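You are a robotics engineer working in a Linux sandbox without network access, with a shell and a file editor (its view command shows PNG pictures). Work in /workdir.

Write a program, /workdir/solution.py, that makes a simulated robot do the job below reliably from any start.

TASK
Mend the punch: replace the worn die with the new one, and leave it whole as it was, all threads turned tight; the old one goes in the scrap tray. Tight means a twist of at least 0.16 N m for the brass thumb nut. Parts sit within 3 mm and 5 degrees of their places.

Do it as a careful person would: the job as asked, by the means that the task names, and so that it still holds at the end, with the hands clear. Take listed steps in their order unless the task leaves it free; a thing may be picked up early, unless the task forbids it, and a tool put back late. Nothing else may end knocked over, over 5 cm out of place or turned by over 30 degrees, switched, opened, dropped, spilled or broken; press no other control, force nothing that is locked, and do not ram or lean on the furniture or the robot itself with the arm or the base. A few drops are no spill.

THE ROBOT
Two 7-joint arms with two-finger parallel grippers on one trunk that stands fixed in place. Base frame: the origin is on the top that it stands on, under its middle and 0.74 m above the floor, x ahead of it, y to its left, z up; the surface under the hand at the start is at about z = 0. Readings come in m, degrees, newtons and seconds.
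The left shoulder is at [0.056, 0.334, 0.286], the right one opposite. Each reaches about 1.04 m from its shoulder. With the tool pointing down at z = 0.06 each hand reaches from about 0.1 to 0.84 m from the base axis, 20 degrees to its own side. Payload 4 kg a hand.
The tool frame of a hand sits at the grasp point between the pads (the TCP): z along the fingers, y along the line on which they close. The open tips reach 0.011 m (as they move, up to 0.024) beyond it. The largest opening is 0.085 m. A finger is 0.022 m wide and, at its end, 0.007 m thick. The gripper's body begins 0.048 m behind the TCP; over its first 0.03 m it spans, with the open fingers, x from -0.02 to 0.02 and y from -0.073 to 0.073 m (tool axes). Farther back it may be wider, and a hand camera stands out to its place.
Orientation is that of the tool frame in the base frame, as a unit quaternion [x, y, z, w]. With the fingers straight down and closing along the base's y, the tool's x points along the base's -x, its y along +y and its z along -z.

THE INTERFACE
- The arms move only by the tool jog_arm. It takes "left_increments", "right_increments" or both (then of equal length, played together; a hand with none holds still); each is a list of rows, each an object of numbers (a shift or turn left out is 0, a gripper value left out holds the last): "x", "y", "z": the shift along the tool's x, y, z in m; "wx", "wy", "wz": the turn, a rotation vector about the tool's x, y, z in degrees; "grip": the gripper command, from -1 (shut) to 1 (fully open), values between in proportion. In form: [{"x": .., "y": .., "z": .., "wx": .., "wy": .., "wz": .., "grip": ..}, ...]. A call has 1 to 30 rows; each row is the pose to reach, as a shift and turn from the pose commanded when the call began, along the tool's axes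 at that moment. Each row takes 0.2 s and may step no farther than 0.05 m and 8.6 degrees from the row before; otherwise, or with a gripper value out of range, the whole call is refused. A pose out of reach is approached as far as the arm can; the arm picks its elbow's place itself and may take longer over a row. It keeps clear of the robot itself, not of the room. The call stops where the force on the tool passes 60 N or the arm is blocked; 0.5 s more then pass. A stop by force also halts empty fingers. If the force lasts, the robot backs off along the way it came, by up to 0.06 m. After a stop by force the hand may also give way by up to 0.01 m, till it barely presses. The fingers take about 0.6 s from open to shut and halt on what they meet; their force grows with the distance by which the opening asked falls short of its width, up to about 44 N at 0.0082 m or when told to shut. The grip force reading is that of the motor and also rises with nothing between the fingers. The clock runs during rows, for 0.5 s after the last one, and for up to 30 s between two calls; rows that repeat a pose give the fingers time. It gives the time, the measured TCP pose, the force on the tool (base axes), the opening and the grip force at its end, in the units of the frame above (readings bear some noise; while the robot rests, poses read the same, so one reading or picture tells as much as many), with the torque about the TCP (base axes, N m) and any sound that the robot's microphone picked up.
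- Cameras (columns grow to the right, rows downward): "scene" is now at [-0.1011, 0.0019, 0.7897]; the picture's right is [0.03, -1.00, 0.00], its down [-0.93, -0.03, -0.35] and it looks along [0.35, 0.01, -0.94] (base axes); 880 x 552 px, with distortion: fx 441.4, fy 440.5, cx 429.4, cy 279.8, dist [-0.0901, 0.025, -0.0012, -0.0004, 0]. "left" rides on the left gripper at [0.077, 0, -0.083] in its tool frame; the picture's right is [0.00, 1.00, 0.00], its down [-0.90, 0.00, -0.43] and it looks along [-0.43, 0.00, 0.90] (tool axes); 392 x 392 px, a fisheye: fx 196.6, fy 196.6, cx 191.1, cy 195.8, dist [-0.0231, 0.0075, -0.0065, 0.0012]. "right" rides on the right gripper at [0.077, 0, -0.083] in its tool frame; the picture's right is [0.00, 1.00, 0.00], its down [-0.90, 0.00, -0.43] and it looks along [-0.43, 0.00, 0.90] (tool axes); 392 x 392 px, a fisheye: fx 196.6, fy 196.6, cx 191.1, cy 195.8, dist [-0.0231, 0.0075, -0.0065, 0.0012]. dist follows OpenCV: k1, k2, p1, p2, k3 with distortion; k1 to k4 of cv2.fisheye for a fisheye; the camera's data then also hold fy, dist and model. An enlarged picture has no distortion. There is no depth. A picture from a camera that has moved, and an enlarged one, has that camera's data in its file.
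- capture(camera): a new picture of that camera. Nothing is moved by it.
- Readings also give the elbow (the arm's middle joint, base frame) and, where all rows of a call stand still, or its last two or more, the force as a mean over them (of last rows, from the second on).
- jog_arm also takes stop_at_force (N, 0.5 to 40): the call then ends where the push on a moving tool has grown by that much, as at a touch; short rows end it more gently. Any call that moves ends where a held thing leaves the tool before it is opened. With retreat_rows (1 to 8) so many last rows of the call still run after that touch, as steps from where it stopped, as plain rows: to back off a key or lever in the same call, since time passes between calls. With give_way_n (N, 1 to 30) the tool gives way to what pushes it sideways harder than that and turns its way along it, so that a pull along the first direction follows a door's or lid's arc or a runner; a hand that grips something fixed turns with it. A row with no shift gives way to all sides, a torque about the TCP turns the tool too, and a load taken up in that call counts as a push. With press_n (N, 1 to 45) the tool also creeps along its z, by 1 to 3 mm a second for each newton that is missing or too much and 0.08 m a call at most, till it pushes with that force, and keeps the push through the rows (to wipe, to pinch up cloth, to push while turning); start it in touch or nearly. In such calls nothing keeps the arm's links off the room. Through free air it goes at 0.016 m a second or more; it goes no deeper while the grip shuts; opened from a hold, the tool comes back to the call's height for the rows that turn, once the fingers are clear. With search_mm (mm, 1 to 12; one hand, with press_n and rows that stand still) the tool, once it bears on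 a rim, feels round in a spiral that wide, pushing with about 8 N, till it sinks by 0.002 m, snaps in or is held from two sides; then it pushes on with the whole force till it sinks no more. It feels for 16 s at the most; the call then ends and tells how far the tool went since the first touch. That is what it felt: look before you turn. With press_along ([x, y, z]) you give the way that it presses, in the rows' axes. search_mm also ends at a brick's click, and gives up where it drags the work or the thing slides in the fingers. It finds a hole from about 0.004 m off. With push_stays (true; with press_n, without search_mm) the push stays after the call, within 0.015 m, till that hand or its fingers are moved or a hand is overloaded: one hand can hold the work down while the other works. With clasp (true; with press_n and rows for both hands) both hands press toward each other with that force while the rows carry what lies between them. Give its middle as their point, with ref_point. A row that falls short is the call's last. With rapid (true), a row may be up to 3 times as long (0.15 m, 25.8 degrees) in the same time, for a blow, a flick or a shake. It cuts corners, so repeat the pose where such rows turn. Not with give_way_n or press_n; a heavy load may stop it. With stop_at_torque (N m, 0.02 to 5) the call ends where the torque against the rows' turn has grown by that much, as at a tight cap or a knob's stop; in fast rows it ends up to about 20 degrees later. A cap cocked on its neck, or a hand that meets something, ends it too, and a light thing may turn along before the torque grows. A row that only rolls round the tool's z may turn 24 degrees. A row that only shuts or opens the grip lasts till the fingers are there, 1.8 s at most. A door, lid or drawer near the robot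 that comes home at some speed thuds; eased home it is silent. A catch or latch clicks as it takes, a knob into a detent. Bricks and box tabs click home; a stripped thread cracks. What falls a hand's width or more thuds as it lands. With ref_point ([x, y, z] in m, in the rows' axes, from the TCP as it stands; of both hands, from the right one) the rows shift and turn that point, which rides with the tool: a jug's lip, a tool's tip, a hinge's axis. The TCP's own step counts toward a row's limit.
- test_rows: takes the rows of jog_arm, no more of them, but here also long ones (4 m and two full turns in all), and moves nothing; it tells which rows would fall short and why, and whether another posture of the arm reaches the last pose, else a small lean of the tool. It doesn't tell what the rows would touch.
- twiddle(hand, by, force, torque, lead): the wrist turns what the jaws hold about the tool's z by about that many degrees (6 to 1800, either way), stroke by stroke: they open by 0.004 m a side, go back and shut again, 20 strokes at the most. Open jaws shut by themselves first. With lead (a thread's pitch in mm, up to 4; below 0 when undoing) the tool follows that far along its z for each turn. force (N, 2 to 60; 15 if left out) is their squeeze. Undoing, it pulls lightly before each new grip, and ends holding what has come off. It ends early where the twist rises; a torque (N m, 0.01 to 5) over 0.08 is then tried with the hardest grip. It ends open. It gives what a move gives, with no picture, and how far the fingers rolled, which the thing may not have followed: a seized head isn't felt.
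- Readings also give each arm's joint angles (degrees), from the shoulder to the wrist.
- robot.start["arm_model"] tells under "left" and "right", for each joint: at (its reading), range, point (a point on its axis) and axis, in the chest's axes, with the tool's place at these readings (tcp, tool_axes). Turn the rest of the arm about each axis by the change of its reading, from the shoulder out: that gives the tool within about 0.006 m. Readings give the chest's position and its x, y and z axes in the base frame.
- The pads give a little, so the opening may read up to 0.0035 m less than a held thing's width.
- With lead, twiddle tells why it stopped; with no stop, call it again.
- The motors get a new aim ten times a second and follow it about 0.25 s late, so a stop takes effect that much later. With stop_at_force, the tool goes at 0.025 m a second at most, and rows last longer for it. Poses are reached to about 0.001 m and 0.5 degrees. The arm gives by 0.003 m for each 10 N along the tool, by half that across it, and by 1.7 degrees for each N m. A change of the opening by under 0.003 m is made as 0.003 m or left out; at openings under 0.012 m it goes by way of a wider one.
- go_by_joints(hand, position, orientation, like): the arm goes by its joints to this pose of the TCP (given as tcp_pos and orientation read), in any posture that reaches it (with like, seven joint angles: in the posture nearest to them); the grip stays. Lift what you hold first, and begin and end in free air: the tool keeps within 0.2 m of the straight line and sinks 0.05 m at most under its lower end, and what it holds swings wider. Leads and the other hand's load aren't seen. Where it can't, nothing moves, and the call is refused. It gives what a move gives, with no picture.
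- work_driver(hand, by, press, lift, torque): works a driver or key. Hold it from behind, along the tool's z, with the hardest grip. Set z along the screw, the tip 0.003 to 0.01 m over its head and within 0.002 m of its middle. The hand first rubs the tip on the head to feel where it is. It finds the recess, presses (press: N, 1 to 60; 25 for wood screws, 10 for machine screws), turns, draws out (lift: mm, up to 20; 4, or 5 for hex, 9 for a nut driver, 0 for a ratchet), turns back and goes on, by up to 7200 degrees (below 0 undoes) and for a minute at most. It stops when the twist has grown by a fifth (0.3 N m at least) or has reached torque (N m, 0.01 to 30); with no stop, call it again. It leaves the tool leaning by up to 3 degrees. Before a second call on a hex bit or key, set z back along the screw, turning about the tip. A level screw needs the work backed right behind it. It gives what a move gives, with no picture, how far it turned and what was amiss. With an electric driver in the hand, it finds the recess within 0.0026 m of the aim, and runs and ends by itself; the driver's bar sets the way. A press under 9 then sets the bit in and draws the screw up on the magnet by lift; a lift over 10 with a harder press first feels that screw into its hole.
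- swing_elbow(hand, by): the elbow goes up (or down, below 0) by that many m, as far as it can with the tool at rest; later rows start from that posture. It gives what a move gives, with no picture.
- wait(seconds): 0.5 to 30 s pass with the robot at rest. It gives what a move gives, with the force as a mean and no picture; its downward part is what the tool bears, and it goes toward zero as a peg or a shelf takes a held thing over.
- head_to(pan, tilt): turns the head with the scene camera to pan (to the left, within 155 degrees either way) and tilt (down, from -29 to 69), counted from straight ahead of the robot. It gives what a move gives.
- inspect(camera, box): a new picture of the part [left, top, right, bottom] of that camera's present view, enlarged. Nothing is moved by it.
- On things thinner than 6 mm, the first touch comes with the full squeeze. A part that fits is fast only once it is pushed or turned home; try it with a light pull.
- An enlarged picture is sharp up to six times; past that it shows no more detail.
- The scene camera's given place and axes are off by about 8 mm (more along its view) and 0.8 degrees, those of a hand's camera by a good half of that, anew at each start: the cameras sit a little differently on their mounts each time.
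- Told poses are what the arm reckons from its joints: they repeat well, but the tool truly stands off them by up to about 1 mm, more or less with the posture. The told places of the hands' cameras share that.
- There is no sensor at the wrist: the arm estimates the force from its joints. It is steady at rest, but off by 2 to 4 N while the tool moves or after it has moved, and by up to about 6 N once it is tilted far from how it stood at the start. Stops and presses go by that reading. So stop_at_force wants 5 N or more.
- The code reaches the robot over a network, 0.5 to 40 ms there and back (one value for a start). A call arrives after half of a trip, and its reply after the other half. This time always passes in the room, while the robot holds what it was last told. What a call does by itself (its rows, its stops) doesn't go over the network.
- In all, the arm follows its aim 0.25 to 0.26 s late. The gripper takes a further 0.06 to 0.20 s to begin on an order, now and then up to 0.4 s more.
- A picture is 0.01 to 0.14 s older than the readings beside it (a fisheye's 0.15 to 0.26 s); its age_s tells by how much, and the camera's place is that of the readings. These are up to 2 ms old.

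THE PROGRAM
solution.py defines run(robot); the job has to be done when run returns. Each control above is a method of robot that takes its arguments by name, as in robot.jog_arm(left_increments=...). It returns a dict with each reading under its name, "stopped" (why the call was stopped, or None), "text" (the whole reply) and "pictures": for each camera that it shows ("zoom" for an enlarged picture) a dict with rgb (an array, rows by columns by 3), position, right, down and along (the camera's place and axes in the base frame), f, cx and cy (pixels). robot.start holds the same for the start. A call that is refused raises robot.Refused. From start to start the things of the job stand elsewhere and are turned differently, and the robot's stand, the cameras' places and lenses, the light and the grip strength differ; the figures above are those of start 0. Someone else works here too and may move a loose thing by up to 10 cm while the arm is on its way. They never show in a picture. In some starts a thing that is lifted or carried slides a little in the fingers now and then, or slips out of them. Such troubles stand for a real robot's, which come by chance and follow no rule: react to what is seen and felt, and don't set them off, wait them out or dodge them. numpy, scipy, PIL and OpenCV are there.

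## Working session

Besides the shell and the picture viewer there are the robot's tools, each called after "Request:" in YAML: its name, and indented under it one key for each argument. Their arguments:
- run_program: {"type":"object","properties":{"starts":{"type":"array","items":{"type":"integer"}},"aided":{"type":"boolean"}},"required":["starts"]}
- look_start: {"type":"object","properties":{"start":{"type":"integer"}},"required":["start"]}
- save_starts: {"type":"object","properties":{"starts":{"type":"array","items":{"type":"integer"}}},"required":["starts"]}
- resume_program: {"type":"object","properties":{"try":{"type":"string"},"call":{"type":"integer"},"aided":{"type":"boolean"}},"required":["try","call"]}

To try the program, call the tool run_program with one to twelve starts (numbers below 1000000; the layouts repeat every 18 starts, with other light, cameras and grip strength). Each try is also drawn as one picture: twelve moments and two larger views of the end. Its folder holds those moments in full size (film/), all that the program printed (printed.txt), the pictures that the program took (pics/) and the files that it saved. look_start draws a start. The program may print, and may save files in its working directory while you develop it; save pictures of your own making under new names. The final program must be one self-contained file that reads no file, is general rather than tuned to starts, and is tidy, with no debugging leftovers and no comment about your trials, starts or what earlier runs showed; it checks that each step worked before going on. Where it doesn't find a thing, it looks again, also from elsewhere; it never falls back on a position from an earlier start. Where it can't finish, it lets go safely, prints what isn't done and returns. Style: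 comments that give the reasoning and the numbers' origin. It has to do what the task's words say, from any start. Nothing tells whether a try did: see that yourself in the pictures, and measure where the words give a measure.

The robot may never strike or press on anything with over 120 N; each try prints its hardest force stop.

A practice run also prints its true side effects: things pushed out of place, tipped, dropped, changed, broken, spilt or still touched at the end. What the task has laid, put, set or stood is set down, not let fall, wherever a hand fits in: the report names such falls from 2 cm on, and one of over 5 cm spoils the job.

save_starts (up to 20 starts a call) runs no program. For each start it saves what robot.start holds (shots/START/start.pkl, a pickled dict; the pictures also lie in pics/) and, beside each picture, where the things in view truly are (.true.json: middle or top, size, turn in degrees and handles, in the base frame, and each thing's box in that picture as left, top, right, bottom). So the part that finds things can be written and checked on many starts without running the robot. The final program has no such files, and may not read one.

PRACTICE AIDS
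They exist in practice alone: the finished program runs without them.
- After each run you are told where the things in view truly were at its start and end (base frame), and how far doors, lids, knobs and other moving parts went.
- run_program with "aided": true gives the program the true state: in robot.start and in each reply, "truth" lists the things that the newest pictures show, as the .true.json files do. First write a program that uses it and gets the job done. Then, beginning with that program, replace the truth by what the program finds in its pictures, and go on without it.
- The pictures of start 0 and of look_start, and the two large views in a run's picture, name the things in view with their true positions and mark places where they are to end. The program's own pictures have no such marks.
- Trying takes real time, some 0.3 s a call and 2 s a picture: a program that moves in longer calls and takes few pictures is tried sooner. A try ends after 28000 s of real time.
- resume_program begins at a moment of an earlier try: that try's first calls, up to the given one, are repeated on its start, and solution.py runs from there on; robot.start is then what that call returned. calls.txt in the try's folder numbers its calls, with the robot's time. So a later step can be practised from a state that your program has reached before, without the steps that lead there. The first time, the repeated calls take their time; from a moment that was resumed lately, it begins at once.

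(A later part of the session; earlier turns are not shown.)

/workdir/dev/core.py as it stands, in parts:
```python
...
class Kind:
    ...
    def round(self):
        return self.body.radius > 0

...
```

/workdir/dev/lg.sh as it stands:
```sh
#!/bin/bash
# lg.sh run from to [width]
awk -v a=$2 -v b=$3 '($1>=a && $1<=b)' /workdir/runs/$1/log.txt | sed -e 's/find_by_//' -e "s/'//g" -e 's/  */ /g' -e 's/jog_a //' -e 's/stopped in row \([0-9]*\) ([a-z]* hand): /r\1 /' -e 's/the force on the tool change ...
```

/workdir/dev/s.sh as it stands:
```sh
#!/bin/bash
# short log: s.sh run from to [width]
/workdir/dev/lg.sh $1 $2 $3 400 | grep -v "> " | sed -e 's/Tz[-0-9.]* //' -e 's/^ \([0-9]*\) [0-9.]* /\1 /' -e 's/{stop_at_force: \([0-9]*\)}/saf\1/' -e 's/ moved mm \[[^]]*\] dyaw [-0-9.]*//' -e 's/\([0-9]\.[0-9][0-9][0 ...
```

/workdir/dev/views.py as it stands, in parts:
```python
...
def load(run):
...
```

```bash
cd /workdir && dev/lg.sh 024_start97 330 333 130 | grep -v "> \|!"; dev/lg.sh 024_start98 423 426 130| grep -v "> \|!"; dev/lg.sh 022_start87 1172 1175 130| grep -v "> \|!"; echo; dev/s.sh 024_start105 394 421 150; python3 - <<'E'
import pickle,glob,collections
# calls whose last row sets the grip: how far is the opening from its final value?
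out=[];n=0
for p in sorted(glob.glob('runs/024_*/tape.pkl')):
    f=open(p,'rb'); pickle.load(f); L=[]
    while True:
        try: name,k,r=pickle.load(f)
        except EOFError: break
        if name!='test_rows' and not isinstance(r,str): L.append((name,k,{a:b for a,b in r.items() if 'width' in a or a=='time_s'}))
    for i,(name,k,r) in enumerate(L[:-1]):
        for h in('left','right'):
            rows=k.get(h+'_increments')
            if rows and 'grip' in rows[-1]:
                n+=1; w=r[h+'_gripper_width']; want=(rows[-1]['grip']+1)/2*.085; nxt=L[i+1][2].get(h+'_gripper_width',w)
                if (want>0 and abs(w-want)>.002) or (want==0 and w-nxt>.001): out.append((p[14:17],i+1,len(rows),round(want,3),L[i-1][2].get(h+'_gripper_width'),w,nxt))
print(n); [print(o) for o in out[:25]]
E
```

```text
 330 782.2 . r 6 {stop_at_force: 10} p [ 0.3796 -0.2343 0.0283] y-0.0 l-0.2 w0.0456 F [-1.5 -0.3 1.6] Tz0.08 J40,37,32,128,-46,27,
 331 783.3 . r 1 p [ 0.3797 -0.2342 0.0289] y0.0 l0.2 w0.0000 F [ 0.1 -0.6 0.1] Tz0.08 J40,36,32,129,-46,26,30 
 332 784.5 . r 1 p [ 0.3798 -0.2342 0.0289] y0.0 l0.2 w0.0464 F [ 0. -0.6 0.1] Tz0.08 J40,36,32,129,-46,26,30 
 333 785.8 . r 3 p [ 0.3795 -0.2343 0.0794] y0.0 l0.3 w0.0464 F [-1.3 -1.3 -1.5] Tz-0.02 J47,30,41,127,-35,35,21 
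 333 785.8 PRINT the fingers did not close on the right spring alone; trying again
 423 969.5 . r 6 {stop_at_force: 10} p [0.2555 0.2345 0.0276] y60.0 l0.1 w0.0456 F [ 3.6 -0.4 1.4] Tz0.16 J72,55,3,72,-3,53,-8 
 424 970.6 . r 1 p [0.2554 0.2344 0.0275] y60.0 l0.1 w0.0000 F [ 3.7 -0.3 1.5] Tz0.19 J72,55,3,72,-3,53,-8 
 425 971.7 . r 1 p [0.2554 0.2344 0.0275] y60.0 l0.1 w0.0456 F [ 3.7 -0.2 1.5] Tz0.17 J72,55,3,72,-3,53,-8 
 426 972.8 . r 3 p [0.2555 0.2343 0.077 ] y60.0 l0.1 w0.0452 F [ 2.6 -0.5 1.9] Tz-0.03 J73,51,5,70,-4,59,-8 
 426 972.8 PRINT the fingers did not close on the left nut alone; trying again
1172 2558.4 . l 6 {stop_at_force: 10} p [0.2604 0.066 0.0373] y11.7 l-40.1 w0.0445 F [ 3.5 0.3 -1.7] Tz0.11 J20,51,-14,105,-19,57,
1173 2560.0 . l 1 p [0.2608 0.0643 0.0376] y11.8 l-40.0 w0.0241 F [ 4.3 -3.7 -0.2] Tz-0.07 J20,51,-14,105,-19,57,-28 
1174 2561.3 . l 1 p [0.2608 0.0643 0.0376] y11.7 l-40.1 w0.0456 F [ 2.3 0.4 -2.1] Tz0.06 J20,51,-14,105,-19,57,-28 
1175 2562.4 . l 3 p [0.2604 0.0665 0.0877] y11.9 l-40.2 w0.0456 F [ 2. -1.8 -3. ] Tz-0.29 J20,45,-14,105,-19,63,-31 
1175 2562.4 PRINT the fingers did not close on the right nut alone; trying again

394 SEE edges pic 394 holder plate scores [0.85, 0.34, 0.34] at [0.198 -0.260 0.079 ] miss mm [0.5 0.5] top -0.0 tilt 0/0 yaw -0.2
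394 LEG left 0 w 0.029 top [0. 0. 1.] pick [0.325 0.09 0.027 345. 0. ] put [0.187 -0.204 0.123 375. 0. ] onto punch
395 . l 1 p [0.198 -0.262 0.149] y-78.2 l-0.2 w0.045 F [-1.6 -1.9 -0.7] 
396 . l 16 p [0.327 0.089 0.076] y-15.1 l0.0 w0.045 F [-1.2 -2. 0.2] 
398 SEE edges pic 398 left nut scores [0.89, 0.46] at [0.325 0.090 0. ] miss mm [-0.4 0.1] top 0.0 tilt 0/0
399 . l 2 p [0.326 0.090 0.054] y-15.2 l-0.1 w0.045 F [-0.4 -0.9 0.3] 
400 . l 6 saf10 p [0.326 0.090 0.026] y-15.2 l-0.1 w0.045 F [-0.5 -1.9 -0.4] 
401 . l 1 p [0.326 0.090 0.026] y-15.2 l-0.1 w0.029 F [-0.4 -1.9 -0.2] 
402 . l 5 p [0.326 0.090 0.064] y-15.2 l-0.1 w0.029 F [-0.4 -2.6 -1.9] 
403 . l 23 p [0.187 -0.203 0.154 ] y14.7 l-0.0 w0.029 F [-1.4 -1.2 -0.5] 
405 SEE find_in_hand pic 405 left nut scores [0.49] at [0.186 -0.203 0.132] miss mm [3.2 0.4] top 4.6 tilt 0/0
406 . l 1 p [0.188 -0.203 0.140] y14.7 l-0.0 w0.029 F [-1.1 -1.3 -0.8] 
407 . l 10 saf8 p [0.188 -0.203 0.133] y14.7 l0.0 w0.029 F [-1.8 -0.8 0.8] STOP r4 touch 
408 . l 2 p [0.188 -0.203 0.150] y15.2 l-0.0 w0.029 F [-1. -2. -1.2] 
410 SEE find_in_hand pic 410 left nut scores [0.49] at [0.187 -0.203 0.127] miss mm [3.2 0.5] top 4.8 tilt 0/0
411 . l 1 p [0.188 -0.203 0.139] y15.2 l0.0 w0.029 F [-0.1 -1.9 -0.2] 
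412 . l 10 saf8 p [0.187 -0.203 0.133] y15.2 l0.0 w0.029 F [-0.1 -1.1 0. ] STOP r4 touch 
413 . l 2 {press_n: 10, search_mm: 4} p [0.191 -0.203 0.128] y14.9 l-0.5 w0.029 F [-1. -0.9 0.9] STOP r2 it sank and bears again, or is held from two 
414 . l 3 p [0.192 -0.203 0.149] y15.1 l-0.2 w0.029 F [-0.3 -1.8 -1.2] 
416 SEE find_in_hand pic 416 left nut scores [0.59] at [0.190 -0.203 0.129] miss mm [2.9 0.3] top 5.8 tilt 0/0
417 . l 1 p [0.187 -0.203 0.138] y14.9 l0.2 w0.029 F [0.8 -1.7 -0.1] 
418 . l 10 saf8 p [0.187 -0.203 0.132] y14.9 l0.0 w0.029 F [-1.3 -1.5 0.8] STOP r4 touch 
419 . l 2 {press_n: 10, search_mm: 4} p [0.191 -0.202 0.128 ] y14.9 l-0.1 w0.029 F [-1.6 -3.5 1.2] STOP r2 it sank and bears again, or is held from tw
420 . l 3 p [0.191 -0.202 0.148] y14.9 l0.1 w0.029 F [-0.9 -3.1 -0.7] 
420 ! Trouble in fit: the left nut does not go home
420 PRINT the left nut does not go home; trying again
420 LEG left 0 w 0.029 top [0. 0. 1.] pick None put [0.326 0.054 0.027 240. 0. ] onto None
421 . l 27 p [0.325 0.053 0.057] y240.3 l-0.3 w0.029 F [-0.7 -2.6 0. ] 
704
```

```bash
cd /workdir && ls && wc -l src/* && cat dev/build.sh && grep -n "ONLY_HEIGHT" -r src
```

```text
dev
pics
runs
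shots
solution.py
src
start0
   249 src/a_things.py
   392 src/b_vision.py
   359 src/c_arm.py
   265 src/d_room.py
   258 src/e_scout.py
    85 src/ee_thread.py
   265 src/f_plan.py
   251 src/g_job.py
  2124 total
#!/bin/bash
# build.sh [hooks]
cd /workdir; cat src/a_things.py src/b_vision.py src/c_arm.py src/d_room.py src/e_scout.py src/ee_thread.py src/f_plan.py src/g_job.py > dev/core.py
if [ -n "$1" ]; then cat dev/core.py $(for h in "$@"; do echo dev/$h.py; done) > solution.py; else cp dev/core.py solution.py; fi
src/b_vision.py:239:ON_THE_LEVEL, ONLY_HEIGHT, UPRIGHT, ANYHOW = (1, 1, 0, 0, 0, 1), (0, 0, 1, 0, 0, 0), (1, 1, 1, 0, 0, 1), (1,) * 6
src/b_vision.py:341:    free = ONLY_HEIGHT if part.kind.round else UPRIGHT
```

```bash
cd /workdir && dev/build.sh && sed -n 1,249p src/a_things.py
```

```text
"""Mend the punch: swap its worn die for the new one and build it up again.

The punch is a stack on two posts: die, stripper plate, two springs, holder plate and
two thumb nuts. One arm takes the stack down, parks the parts, changes the die and
builds the stack up in the leaflet's order. The other arm only helps where the first
does not reach. Sizes are those of the parts; every place comes from the pictures.

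From the top down the file has: the things' shapes; finding them in a picture; the arms;
the room and the ways through it; the scout, who takes the cameras about; turning nuts;
the planner, who chooses grips and places; and the job, which checks each carry and tries
again where a part has been moved, has slipped out or does not go home.

Lengths are in m, angles in degrees and places in the robot's base frame. Costs only rank
choices: one unit is as bad as carrying 0.25 m farther or leaning the hand by 14 degrees,
ten or more mark a last resort, and what cannot be done costs infinitely much.
"""
from collections import namedtuple
from contextlib import suppress
from dataclasses import dataclass, replace
from functools import lru_cache
from itertools import chain, product

import cv2
import numpy as np
from scipy import ndimage
from scipy.optimize import least_squares
from scipy.spatial.transform import Rotation


class Trouble(Exception):
    """A step did not work; it may be worth another try."""


class Lost(Trouble):
    """A part is not in the fingers, or not where it was left."""


class NoWay(Trouble):
    """A hand cannot get where it is needed."""


class Missed(Lost, NoWay):
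    """The fingers did not get hold of a part, and may have moved it."""


class Stuck(Exception):
    """The job cannot be taken any further."""


UP = np.array([0, 0, 1.0])


def wrap(angle, period=360):
    return (angle + period / 2) % period - period / 2


def heading(vector):
    return np.degrees(np.arctan2(vector[..., 1], vector[..., 0]))


def toward(angle):
    """The level unit vector with this heading."""
    angle = np.radians(angle)
    return np.stack([np.cos(angle), np.sin(angle), np.zeros_like(angle)], -1)


def apart(a, b):
    """The distance between two places, seen from above."""
    return np.linalg.norm(a[..., :2] - b[..., :2], axis=-1)


def unit(vectors):
    return vectors / np.linalg.norm(vectors, axis=-1, keepdims=True)


def lack(room, ample):
    """A cost that grows from 0, where the room is ample, to 1 where there is none."""
    return np.maximum(1 - room / ample, 0) ** 2


def best_first(scored):
    return sorted(scored, key=lambda item: -item[0])


def cheapest_first(priced):
    return sorted((item for item in priced if np.isfinite(item[0])), key=lambda item: item[0])


@lru_cache(4096)
def attitude(yaw, tilt, roll):
    return Rotation.from_euler("ZYX", (yaw, tilt, roll), degrees=True).as_matrix()


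# ------------------------------------------------------------------------- things

# An upright block or pin in a thing's own frame: u along it, v across it, z up.
Solid = namedtuple("Solid", "u v half_u half_v radius low high colour")


def block(length, width, low, high, colour=None, u=0.0, v=0.0):
    return Solid(u, v, length / 2, width / 2, 0.0, low, high, colour)


def pin(diameter, low, high, colour=None, u=0.0):
    return Solid(u, 0.0, 0.0, 0.0, diameter / 2, low, high, colour)


def corners(solid, count=18):
    """A solid's outline in its thing's frame, counter-clockwise; a pin's as a polygon."""
    if solid.radius:
        return (solid.u, solid.v, 0) + solid.radius * toward(np.arange(count) * 360 / count)
    square = np.array([(1, 1, 0), (-1, 1, 0), (-1, -1, 0), (1, -1, 0)])
    return (solid.u, solid.v, 0) + square * (solid.half_u, solid.half_v, 0)


@dataclass(frozen=True, eq=False)
class Kind:
    solids: tuple           # the first is the main body
    margin: float = 0.003   # room that a hand leaves round it
    bores: tuple = ()       # (u, diameter) of the holes through the body
    seat: float = 0.0       # height of its foot in the whole punch
    tips: float = 0.0       # height of the finger tips over its foot in a grip

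    @property
    def body(self):
        return self.solids[0]

    @property
    def round(self):
        return self.body.radius > 0

    @property
    def reversible(self):
        """Whether it is the same either way up."""
        return len(self.solids) == 1

    @property
    def width(self):
        return 2 * (self.body.half_v + self.body.radius)

    @property
    def height(self):
        return max(solid.high for solid in self.solids)

    @property
    def waist(self):
        """The height of the body's middle."""
        return (self.body.low + self.body.high) / 2

    @property
    def extent(self):
        return max(np.hypot(abs(s.u) + s.half_u, abs(s.v) + s.half_v) + s.radius for s in self.solids)


# Sizes as measured on the parts. The finger tips stay 1.5 mm or more over whatever
# a part rests on; the die sits 8 mm deep in its pocket, so they stay higher there.
POSTS = (-0.058, 0.058)
NUT = Kind((pin(0.0293, 0.005, 0.017, "brass"), pin(0.0155, 0, 0.005)), bores=((0, 0.0086),), seat=0.096, tips=0.0035)
SPRING = Kind((pin(0.030, 0, 0.032, "red"),), bores=((0, 0.0175),), seat=0.047, tips=0.005)
NEW_DIE = Kind((pin(0.0315, 0, 0.020, "steel"),), bores=((0, 0.013),), seat=0.016, tips=0.0095)
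WORN_DIE = replace(NEW_DIE, solids=(NEW_DIE.body._replace(colour="amber"),))
STRIPPER = Kind((block(0.156, 0.044, 0, 0.010, "amber"),),
                bores=((0, 0.013), *((u, 0.0165) for u in POSTS)), seat=0.037, tips=0.0015)
KNOB = pin(0.020, 0.016, 0.044, "dark")
HOLDER = Kind((block(0.156, 0.0476, 0, 0.016, "steel"), KNOB, pin(0.012, -0.038, 0)),
              bores=tuple((u, 0.0176) for u in POSTS), seat=0.079, tips=0.0)
BASE = Kind((block(0.180, 0.093, 0, 0.024, "blue"),
             *(block(0.022, 0.030, 0, 0.007, "steel", u=u) for u in (-0.101, 0.101)),   # lugs
             *(pin(0.024, 0.024, 0.037, "steel", u=u) for u in POSTS),                  # collars
             *(pin(0.016, 0.037, 0.096, u=u) for u in POSTS),                           # posts
             *(pin(0.008, 0.096, 0.110, u=u) for u in POSTS)))                          # studs
REST = Kind((block(0.130, 0.060, 0, 0.004, "wood"),
             *(block(0.023, 0.060, 0.004, 0.045, "wood", u=u) for u in (-0.035, 0.035))), 0.006)
TRAY = Kind((block(0.140, 0.100, 0, 0.005, "red"),
             *(block(0.005, 0.100, 0.005, 0.032, "red", u=u) for u in (-0.0675, 0.0675)),
             *(block(0.140, 0.005, 0.005, 0.032, "red", v=v) for v in (-0.0475, 0.0475))), 0.008)

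# The leaflet is an A3 card, propped up like a tent: its face goes back by half its height.
LEAFLET_SLANT = 0.5
LEAFLET = Kind(tuple(block(0.420, 0.265 - 2 * LEAFLET_SLANT * z, z, z + 0.033) for z in np.arange(8) * 0.033), 0.004)

LOW = 0.2       # a fallen part may come to lie on anything lower
TALL = 0.8      # too tall to pass over: the wall, the head's mast and an arm's pedestal
WALL = Kind((block(3.0, 1.0, 0, TALL, v=0.5),), 0.02)
MAST = Kind((block(0.175, 0.060, 0, TALL, u=-0.0625),), 0.010)
MAST_FOOT = Kind((block(0.072, 0.050, 0, 0.115, u=0.036), pin(0.110, 0, 0.015, u=-0.030)), 0.010)
PEDESTAL = Kind((pin(0.092, 0, TALL),), 0.019)

# The stack from the bottom up, as the leaflet lists it: name, kind and place along the base.
STACK = (("worn die", WORN_DIE, 0.0), ("stripper plate", STRIPPER, 0.0),
         ("left spring", SPRING, POSTS[0]), ("right spring", SPRING, POSTS[1]), ("holder plate", HOLDER, 0.0),
         ("left nut", NUT, POSTS[0]), ("right nut", NUT, POSTS[1]))
WHOLE_PUNCH = Kind(BASE.solids[:1] + tuple(
    s._replace(u=u, low=s.low + kind.seat, high=s.high + kind.seat)
    for _, kind, u in STACK[1:] for s in kind.solids if s.colour))


@dataclass(eq=False)
class Thing:
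    name: str
    kind: Kind
    foot: np.ndarray        # the origin of its own frame
    yaw: float = 0.0        # the heading of its u axis
    tilt: float = 0.0       # about v, and
    roll: float = 0.0       # about u: both are 0 unless it has fallen

    @property
    def axes(self):
        return attitude(float(self.yaw), float(self.tilt), float(self.roll))

    def at(self, u=0.0, v=0.0, z=0.0):
        """Base-frame points for coordinates in the thing's own frame."""
        return self.foot + np.stack(np.broadcast_arrays(u, v, z), -1) @ self.axes.T

    @property
    def top(self):
        return self.at(z=self.kind.body.high)

    @property
    def middle(self):
        return self.at(z=self.kind.waist)

    @property
    def tipped(self):
        """The angle by which it is off upright."""
        return round(np.degrees(np.arccos(np.clip(self.axes[2, 2], -1, 1))))

    def posed(self, middle, *angles):
        """A copy with its middle there and, where given, with this yaw, tilt and roll."""
        copy = replace(self, **dict(zip(("yaw", "tilt", "roll"), angles)))
        copy.foot = copy.foot + middle - copy.middle
        return copy

    def flipped(self):
        """A copy whose body takes up the same room, but the other way up."""
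        return self.posed(self.middle, self.yaw, self.tilt, wrap(self.roll + 180))

    def take_place_of(self, other):
        self.foot, self.yaw, self.tilt, self.roll = other.foot, other.yaw, other.tilt, other.roll

    def outline(self, solid, z):
        return self.foot + (corners(solid) + z * UP) @ self.axes.T

    def beside(self, solid, points):
        """How far the points lie to the side of one of its solids."""
        offset = points[..., :2] - self.at(solid.u, solid.v)[:2]
        u = np.abs(offset @ toward(self.yaw)[:2]) - solid.half_u
        v = np.abs(offset @ toward(self.yaw + 90)[:2]) - solid.half_v
        return np.where((u > 0) & (v > 0), np.hypot(u, v), np.maximum(u, v)) - solid.radius
```

```bash
cd /workdir && cat src/b_vision.py
```

```text
# ------------------------------------------------------------------------- seeing

GOOD_FIT = 0.55     # least score of a fit by edges; clutter stays under it


class Grid:
    """A level square of points; rows run along the base's x, columns along its y."""

    def __init__(self, middle, half, step):
        self.count = int(np.ceil(half / step))
        self.middle, self.step = np.array(middle, float), step
        self.shape = (2 * self.count + 1,) * 2

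    def point(self, row, column):
        cells = np.stack([row - self.count, column - self.count, np.zeros_like(row)], -1)
        return self.middle + self.step * cells

    def points(self):
        return self.point(*np.indices(self.shape))

    def cell(self, points):
        return (points[..., :2] - self.middle[:2]) / self.step + self.count

    def read(self, image, points):
        cell = np.clip(np.rint(self.cell(points)).astype(int), 0, 2 * self.count)
        return image[cell[..., 0], cell[..., 1]]


class View:
    """A picture with its camera. Colours are given as shares of the bench's own grey,
    which takes out the camera's brightness and colour cast."""

    def __init__(self, picture, spheres):
        self.picture, self.spheres = picture, spheres
        self.rgb = cv2.GaussianBlur(np.asarray(picture["rgb"], np.float32), (0, 0), 0.6)
        self.grey = np.ones(3, np.float32)
        self.correct(np.zeros(6))

    def correct(self, mount):
        """Allow for the camera's true seat: a shift and a turn (rad) in its own axes."""
        told = np.column_stack([self.picture[axis] for axis in ("right", "down", "along")])
        self.eye = np.asarray(self.picture["position"]) + told @ mount[:3]
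        self.axes = told @ Rotation.from_rotvec(mount[3:]).as_matrix()

    def pixels(self, points):
        lens = self.picture
        x, y, z = np.moveaxis((points - self.eye) @ self.axes, -1, 0)
        across = np.hypot(x, y) + 1e-9
        # No lens here sees 70 degrees (1.22 rad) off its axis; the lens models fold back beyond.
        angle = np.minimum(np.arctan2(across, z), 1.22)
        if lens.get("model") == "fisheye":
            scale = angle * np.polyval([*lens["dist"][::-1], 1], angle ** 2) / across
        else:
            scale = np.tan(angle) / across
        x, y = x * scale, y * scale
        if lens.get("model") == "radial":
            k1, k2, p1, p2, k3 = lens["dist"]
            r2 = x * x + y * y
            gain = np.polyval([k3, k2, k1, 1], r2)
            x, y = (x * gain + 2 * p1 * x * y + p2 * (r2 + 2 * x * x),
                    y * gain + p1 * (r2 + 2 * y * y) + 2 * p2 * x * y)
        return np.stack([lens["cx"] + lens["f"] * x, lens["cy"] + lens.get("fy", lens["f"]) * y], -1)

    def colours(self, points):
        """The colours at a table (rows by columns) of points."""
        where = self.pixels(points).astype(np.float32)
        return cv2.remap(self.rgb, where, None, cv2.INTER_LINEAR, borderMode=cv2.BORDER_REPLICATE) / self.grey

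    def shows(self, points):
        """Which points lie in the picture and are not hidden by the robot."""
        where = self.pixels(points)
        shown = ((where > 1) & (where < np.array(self.rgb.shape[1::-1]) - 2)).all(-1)
        rays = unit(points - self.eye)
        if self.picture.get("model") == "fisheye":
            shown &= rays @ self.axes[:, 2] > np.cos(np.radians(58))    # its round field
        for *middle, radius in self.spheres:
            line = middle - self.eye
            if line @ line > radius ** 2:
                shown &= rays @ line < np.sqrt(line @ line - radius ** 2)
        return shown

    def cast(self, points, z):
        """Where the lines of sight through the points meet the level z."""
        rays = points - self.eye
        return self.eye + rays * (z - self.eye[2]) / rays[..., 2:]

    def pixel_size(self, point):
        return 0.001 / np.linalg.norm(self.pixels(point + 0.001 * self.axes[:, 0]) - self.pixels(point))

    def balance(self, points=None):
        """Take the grey from points of bare bench; most of what lies just ahead of the robot is."""
        if points is None:
            points = Grid((0.2, 0, 0), 0.45, 0.01).points()[25:65].reshape(-1, 3)
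        self.grey = np.median((self.colours(points[None])[0] * self.grey)[self.shows(points)], 0)
        return self


def has_colour(colours, name):
    """Sort colours (as shares of the bench's grey) into the few that the things have."""
    red, green, blue = np.moveaxis(colours, -1, 0)
    light = colours.mean(-1)
    if name == "red":
        return np.maximum(green, blue) < 0.55 * red
    if name == "amber":     # yellow paint and rust
        return (blue < 0.8 * red) & (blue < green) & (green > 0.55 * red) & (green < 1.05 * red)
    if name == "wood":      # paler than paint
        return has_colour(colours, "amber") & (blue > 0.5 * red)
    if name == "brass":     # its glare can be plain white
        return has_colour(colours, "amber") | (light > 1.05)
    if name == "blue":
        return (red < 0.82 * blue) & (light < 0.85)
    if name == "dark":
        return light < 0.55
    return (light > 0.6) & (colours.min(-1) > 0.72 * colours.max(-1))      # bare steel


def draw(view, grid, thing):
    """How the thing looks to the view, cast on the grid: each cell's solid, counted from 1."""
    image = np.zeros(grid.shape, np.uint8)
    for number, solid in sorted(enumerate(thing.kind.solids, 1), key=lambda item: item[1].high):
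        outlines = np.vstack([thing.outline(solid, z) for z in (solid.low, solid.high)])
        cells = grid.cell(view.cast(outlines, grid.middle[2]))[:, ::-1]
        cv2.fillConvexPoly(image, cv2.convexHull(np.rint(cells * 16).astype(np.int32)), number, shift=4)
    return image


def match_colours(view, thing, slack, yaws):
    """Slide the thing's drawing over the picture, by up to slack and at each yaw.
    Returns the best score (1: all of it in view, in the right colours) and that place."""
    kind = thing.kind
    level, half = thing.at(z=kind.height / 2), kind.extent + kind.height / 2 + 0.01
    small, large = Grid(level, half, 0.002), Grid(level, half + slack, 0.002)
    colours, shown = view.colours(large.points()), view.shows(large.points())
    names = np.array([None] + [solid.colour for solid in kind.solids])
    agree = {name: (shown * (2.0 * has_colour(colours, name) - 1)).astype(np.float32) for name in set(names[1:])}
    best = (-np.inf, None)
    for yaw in yaws:
        drawing = draw(view, small, replace(thing, yaw=yaw))
        scores = []
        for name, agreement in agree.items():
            stencil = (names == name)[drawing].astype(np.float32)
            area = stencil.sum()
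            if name and area > 50:      # slivers tell nothing
                scores.append(cv2.matchTemplate(agreement, stencil / area, cv2.TM_CCORR))
        score = np.mean(scores, 0)
        row, column = np.unravel_index(score.argmax(), score.shape)
        if score[row, column] > best[0]:
            shift = large.point(row + small.count, column + small.count) - level
            best = (score[row, column], replace(thing, foot=thing.foot + shift, yaw=yaw))
    return best


def find_by_colour(view, thing, reach):
    """Search for a large thing within reach of its place, from patches of its main colour."""
    grid = Grid(thing.top, reach + thing.kind.extent, 0.004)
    mask = has_colour(view.colours(grid.points()), thing.kind.body.colour) & view.shows(grid.points())
    share = cv2.GaussianBlur(mask.astype(np.float32), (0, 0), 0.015 / grid.step)
    peaks = np.argwhere((share == ndimage.maximum_filter(share, 21)) & (share > 0.3))
    best = (-np.inf, None)
    for cell in sorted(peaks, key=lambda cell: -share[tuple(cell)])[:10]:
        seed = replace(thing, foot=np.r_[grid.point(*cell)[:2], thing.foot[2]])
        best = max(best, match_colours(view, seed, 0.08, thing.yaw + np.arange(-90, 90, 10)), key=lambda b: b[0])
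    if best[1] is None:
        return best
    return match_colours(view, best[1], 0.01, best[1].yaw + np.arange(-7, 8))


@lru_cache
def wireframe(kind):
    """Points along all edges of a kind: for each its place, the edge's direction and the
    normals of the two faces that meet there; then which are the body's, and which lie
    on a pin's smooth side."""
    rows, of_body, smooth = [], [], []
    bores = [pin(diameter, 0, kind.body.high, u=u) for u, diameter in kind.bores]
    for solid in (*kind.solids, *bores):
        outline = corners(solid, 48 if solid is kind.body else 24)
        sides = np.roll(outline, -1, 0) - outline
        outward = np.cross(unit(sides), UP)
        for i, (corner, side) in enumerate(zip(outline, sides)):
            for t, (z, face) in product((0,) if solid.radius else np.linspace(0.12, 0.88, 16),
                                        ((solid.low, -UP), (solid.high, UP))):
                rows.append((corner + t * side + z * UP, unit(side), face, face if solid in bores else outward[i]))
                smooth.append(False)
            if solid.radius and solid not in bores:
                for z in np.arange(solid.low + 0.002, solid.high - 0.001, 0.002):
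                    rows.append((corner + z * UP, UP, outward[i - 1], outward[i]))
                    smooth.append(True)
        of_body += [solid is kind.body] * (len(rows) - len(of_body))
    return (*np.array(rows).swapaxes(0, 1), np.array(of_body), np.array(smooth))


def edges(thing, eye):
    """The points on a thing's edges that an eye sees, their directions, and weights that sum
    to 1. An edge shows where a face at it does, a smooth side only where it turns away."""
    points, directions, first, second, of_body, smooth = wireframe(thing.kind)
    body, sight = thing.kind.body, unit((eye - thing.foot) @ thing.axes - points)
    first, second = (first * sight).sum(1), (second * sight).sum(1)
    seen = np.where(smooth, first * second < 0, np.maximum(first, second) > 0.15)
    for z in (body.low + 0.0005, body.high - 0.0005):       # the body hides what lies behind it
        way = (z - points[:, 2]) / (sight[:, 2] + 1e-9)
        crossing = points + way[:, None] * sight
        seen &= of_body | (way <= 0) | (Thing("", thing.kind, 0 * UP).beside(body, crossing) > 0)
    weights = np.linalg.norm(np.cross(directions, sight), axis=1)[seen]
    return thing.foot + points[seen] @ thing.axes.T, directions[seen] @ thing.axes.T, weights / weights.sum()


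def match_edges(view, guesses, reach):
    """Slide the guesses (one part in several attitudes) over the picture, by up to reach.
    Returns the best places with their scores: 1 where the picture has edges all along
    the part's own, about 0 on clutter."""
    middle, half = guesses[0].middle, guesses[0].kind.extent + 0.02
    step = max(view.pixel_size(middle), reach / 300, half / 70, 0.0008)
    large, small = Grid(middle, reach + half, step), Grid(middle, half, step)
    image = cv2.GaussianBlur(np.sqrt(view.colours(large.points())), (0, 0), 0.9)
    along_x, along_y = np.gradient(image, axis=(0, 1))
    # Squaring the slopes as complex numbers doubles their angle, so light-to-dark and
    # dark-to-light count alike. Slopes under 0.008 a cell are grain and shading.
    slope = ((along_x + 1j * along_y) ** 2).mean(-1)
    slope *= view.shows(large.points()) / (np.abs(slope) + 0.008 ** 2)
    field = np.dstack([slope.real, slope.imag]).astype(np.float32)
    score, choice = -1, 0
    for number, guess in enumerate(guesses):
        points, directions, weights = edges(guess, view.eye)
        flat = view.cast(points, middle[2])
        along = view.cast(points + 0.001 * directions, middle[2]) - flat
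        cells = np.clip(np.rint(small.cell(flat)).astype(int), 0, 2 * small.count)
        stencil = np.zeros((*small.shape, 2), np.float32)
        np.add.at(stencil, tuple(cells.T), toward(2 * heading(along) + 180)[:, :2] * weights[:, None])
        scores = cv2.matchTemplate(field, stencil, cv2.TM_CCORR)
        score, choice = np.maximum(score, scores), np.where(scores > score, number, choice)
    peaks = np.argwhere((score == ndimage.maximum_filter(score, 7)) & (score > 0.2))
    return [(value, guesses[choice[tuple(cell)]].posed(large.point(*(cell + small.count))))
            for value, cell in best_first((score[tuple(cell)], cell) for cell in peaks)[:8]]


# What a fit may change: shifts along the base's x, y and z, and turns about them.
ON_THE_LEVEL, ONLY_HEIGHT, UPRIGHT, ANYHOW = (1, 1, 0, 0, 0, 1), (0, 0, 1, 0, 0, 0), (1, 1, 1, 0, 0, 1), (1,) * 6


def edge_offsets(view, thing, window):
    """Look to both sides of each edge point, as far as the window, for the picture's edge.
    Returns rows of: point, direction looked in, offset found, weight (0 where none is)."""
    points, directions, weights = edges(thing, view.eye)
    normals, steps = unit(np.cross(directions, points - view.eye)), np.linspace(-1, 1, 25)
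    lines = points[:, None] + window * steps[:, None] * normals[:, None]
    span = max(view.pixel_size(thing.middle), 0.0003) * normals[:, None]
    change = np.linalg.norm(np.sqrt(view.colours(lines + span)) - np.sqrt(view.colours(lines - span)), axis=-1)
    peak = (change * (1 - 0.3 * steps ** 2)).argmax(1)
    weights = weights * view.shows(points)
    clear = (change.max(1) > 0.04) & (peak > 0) & (peak < len(steps) - 1)
    return np.c_[points, normals, window * steps[peak], clear * weights / max(weights.sum(), 0.7)]


def refine(views, thing, free):
    """Fit the thing's edges to those in the views, to a fraction of a pixel.
    Returns the share of its edges that were met, and the fitted thing."""
    pixel, lever = max(view.pixel_size(thing.middle) for view in views), thing.kind.extent
    if thing.kind.round and not thing.tipped:
        free = (*free[:5], 0)
    for window in np.maximum((0.003, 0.003, 0.002, 0.0015, 0.001, 0.001), 1.5 * pixel):
        rows = np.vstack([edge_offsets(view, thing, window) for view in views])
        points, normals, offsets, clear = rows[:, :3], rows[:, 3:6], rows[:, 6], rows[:, 7] / len(views)
        effect = np.c_[normals, np.cross(points - thing.middle, normals) / lever] * free
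        weights = clear
        for _ in range(6):      # least squares that lets go of points on other things' edges
            weighted = effect.T * weights
            change = np.linalg.solve(weighted @ effect + 1e-3 * np.eye(6), weighted @ offsets)
            misfit = offsets - effect @ change
            weights = clear / (1 + (3 * misfit / window) ** 2) ** 2
        if free[3]:
            turned = Rotation.from_rotvec(change[3:] / lever) * Rotation.from_matrix(thing.axes)
            angles = turned.as_euler("ZYX", degrees=True)
        else:
            angles = (thing.yaw + np.degrees(change[5] / lever),)
        thing = thing.posed(thing.middle + change[:3], *angles)
    return clear @ (np.abs(misfit) < max(0.0006, 0.6 * pixel)), thing


def has_its_colour(view, thing):
    """Whether the body has its colour, just inside the edge of the end that faces the eye."""
    body = thing.kind.body
    facing = unit(view.eye - thing.middle) @ thing.axes[:, 2]
    z = (body.low + body.high + facing * (body.high - body.low)) / 2
    colours = view.colours(0.8 * thing.outline(body, z)[None] + 0.2 * thing.at(z=z))
    share = has_colour(colours, body.colour).mean()
    if thing.kind is NEW_DIE:       # it is polished, and may mirror something dark on most of its face
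        share += 0.4 * has_colour(colours, "dark").mean()
    return share >= 0.5


def checked(view, matches, free):
    """The best matches that have the part's colour, fitted closely and scored anew."""
    matches = [match for match in best_first(matches)[:80] if has_its_colour(view, match[1])][:16]
    fits = [refine([view], guess, free) for _, guess in matches]
    return best_first(((score + met) / 2, fitted) for (score, _), (met, fitted) in zip(matches, fits))


def find_by_edges(view, part, reach):
    """Search for a part within reach of its place, lying as it does. Returns (score, part), the best first."""
    turns = (0,) if part.kind.round and not part.tipped else range(-8, 9, 2)
    guesses = [part.posed(part.middle, part.yaw + turn) for turn in turns]
    return checked(view, match_edges(view, guesses, reach), ON_THE_LEVEL)


def attitudes(part):
    """Yaws, tilts and rolls in which a fallen part may lie, finely enough for a fit to start from."""
    if part.kind.round:
        steps = {0: 360, 30: 45, 60: 30, 90: 15} | ({} if part.kind.reversible else {120: 30, 150: 45, 180: 360})
        return [(yaw, 0, roll) for roll, step in steps.items() for yaw in range(0, 360, step)]
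    # The holder comes to rest on an edge, by itself or with its punch or its knob for a prop.
    rolls = range(-120, 121, 30) if part.kind is HOLDER else range(-60, 91, 30)
    slants = [(tilt, 0) for tilt in (14, -14, 28, -28)] + [(0, roll) for roll in rolls]
    return [(part.yaw + turn, *slant) for turn in range(-90, 90, 4) for slant in slants]


def find_fallen(view, part, middles, reach):
    """Search for a part that may lie anyhow, within reach of any of the middles."""
    middles = middles[view.shows(middles)]
    guesses = [part.posed(0 * UP, *angles) for angles in attitudes(part)]
    matches = [match for middle in middles
               for match in match_edges(view, [replace(guess, foot=guess.foot + middle) for guess in guesses], reach)]
    return checked(view, matches, ANYHOW)


def evened(seen, floor):
    """A fitted part, made upright and put on the floor under it where it is as nearly so as can be told."""
    if seen.tipped > 90 and seen.kind.reversible:
        seen = seen.flipped()
    if seen.tipped < (15 if seen.kind.round else 3):
        seen = seen.posed(seen.middle, seen.yaw, 0, 0)
        if seen.foot[2] < floor + 0.003:
            seen.foot[2] = floor
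    return seen


def find_in_hand(view, part):
    """Fit a held part, which may have slid down in the fingers. Returns (score, part).
    One picture of a small part cannot tell down from away, so that one only gets a new height."""
    free = ONLY_HEIGHT if part.kind.round else UPRIGHT
    guesses = [part.posed(part.middle - slide * UP) for slide in (0, -0.004, 0.004, 0.008, 0.012)]
    return best_first(refine([view], guess, free) for guess in guesses)[0]


def surround(thing, margin):
    """Points round the body, with a margin: what a close look has to take in."""
    outline = thing.outline(thing.kind.body, thing.kind.waist)
    return (outline[:, None] + margin * toward(np.arange(0, 360, 45))).reshape(-1, 3)


def plain_cells(view, grid):
    """Where the view shows something smooth and grey, as the bare bench is."""
    colours = view.colours(grid.points())
    slopes = np.gradient(cv2.GaussianBlur(np.log(colours + 0.05), (0, 0), 0.8), grid.step, axis=(0, 1))
    # Shading and grain change the bench's brightness by under 0.7 % a mm; edges by more.
    return (np.hypot(*slopes).mean(-1) < 7) & has_colour(colours, "steel")


def grown(mask, by, grid):
    return ndimage.distance_transform_edt(~mask) * grid.step <= by


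def find_leaflet(view, punch):
    """The leaflet stands behind the punch and faces it: a large patch of print with bare
    bench before and beside it. Returns a score of up to 1 and the leaflet."""
    grid = Grid(punch.at(v=0.3), 0.75, 0.003)
    printed = ~grown(~grown(~plain_cells(view, grid), 0.02, grid), 0.02, grid)
    evidence = view.shows(grid.points()) * (2.0 * printed - 1)
    body = LEAFLET.body

    def border(u, v, yaw, inset):
        """Points along the foot and the sides of its face, for many places at once."""
        along = np.linspace(-0.95, 0.95, 24)
        side = np.r_[along * body.half_u, np.sign(along) * (body.half_u - inset)]
        up = np.r_[np.full(24, inset), np.abs(along) * 0.15]
        back = np.where(up > 0, up * LEAFLET_SLANT, up) - body.half_v
        return (punch.at(u, v)[:, None] + side[:, None] * toward(yaw)[:, None]
                + back[:, None] * toward(yaw + 90)[:, None] + np.maximum(up, 0)[:, None] * UP)

    def around(middle, half, step):
        axes = [m + np.arange(-h, h + s / 2, s) for m, h, s in zip(middle, half, step)]
        return np.array(list(product(*axes))).T

    places = around((0, 0.36, punch.yaw), (0.36, 0.16, 32), (0.02, 0.01, 4))
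    scores = sum(sign * grid.read(evidence, view.cast(border(*places, inset), 0)).mean(1)
                 for sign, inset in ((1, 0.01), (1, 0.04), (-1, -0.02), (-1, -0.03))) / 4
    # The patch takes in the shadow at its foot, so the card's own edges settle the place.
    places = around(places[:, scores.argmax()], (0.032, 0.024, 5), (0.004, 0.002, 0.7))
    step = np.sqrt(view.colours(border(*places, 0.003))) - np.sqrt(view.colours(border(*places, -0.003)))
    u, v, yaw = places[:, np.minimum(step.mean(-1), 0.15).mean(1).argmax()]
    return scores.max(), Thing("leaflet", LEAFLET, punch.at(u, v), yaw)
```

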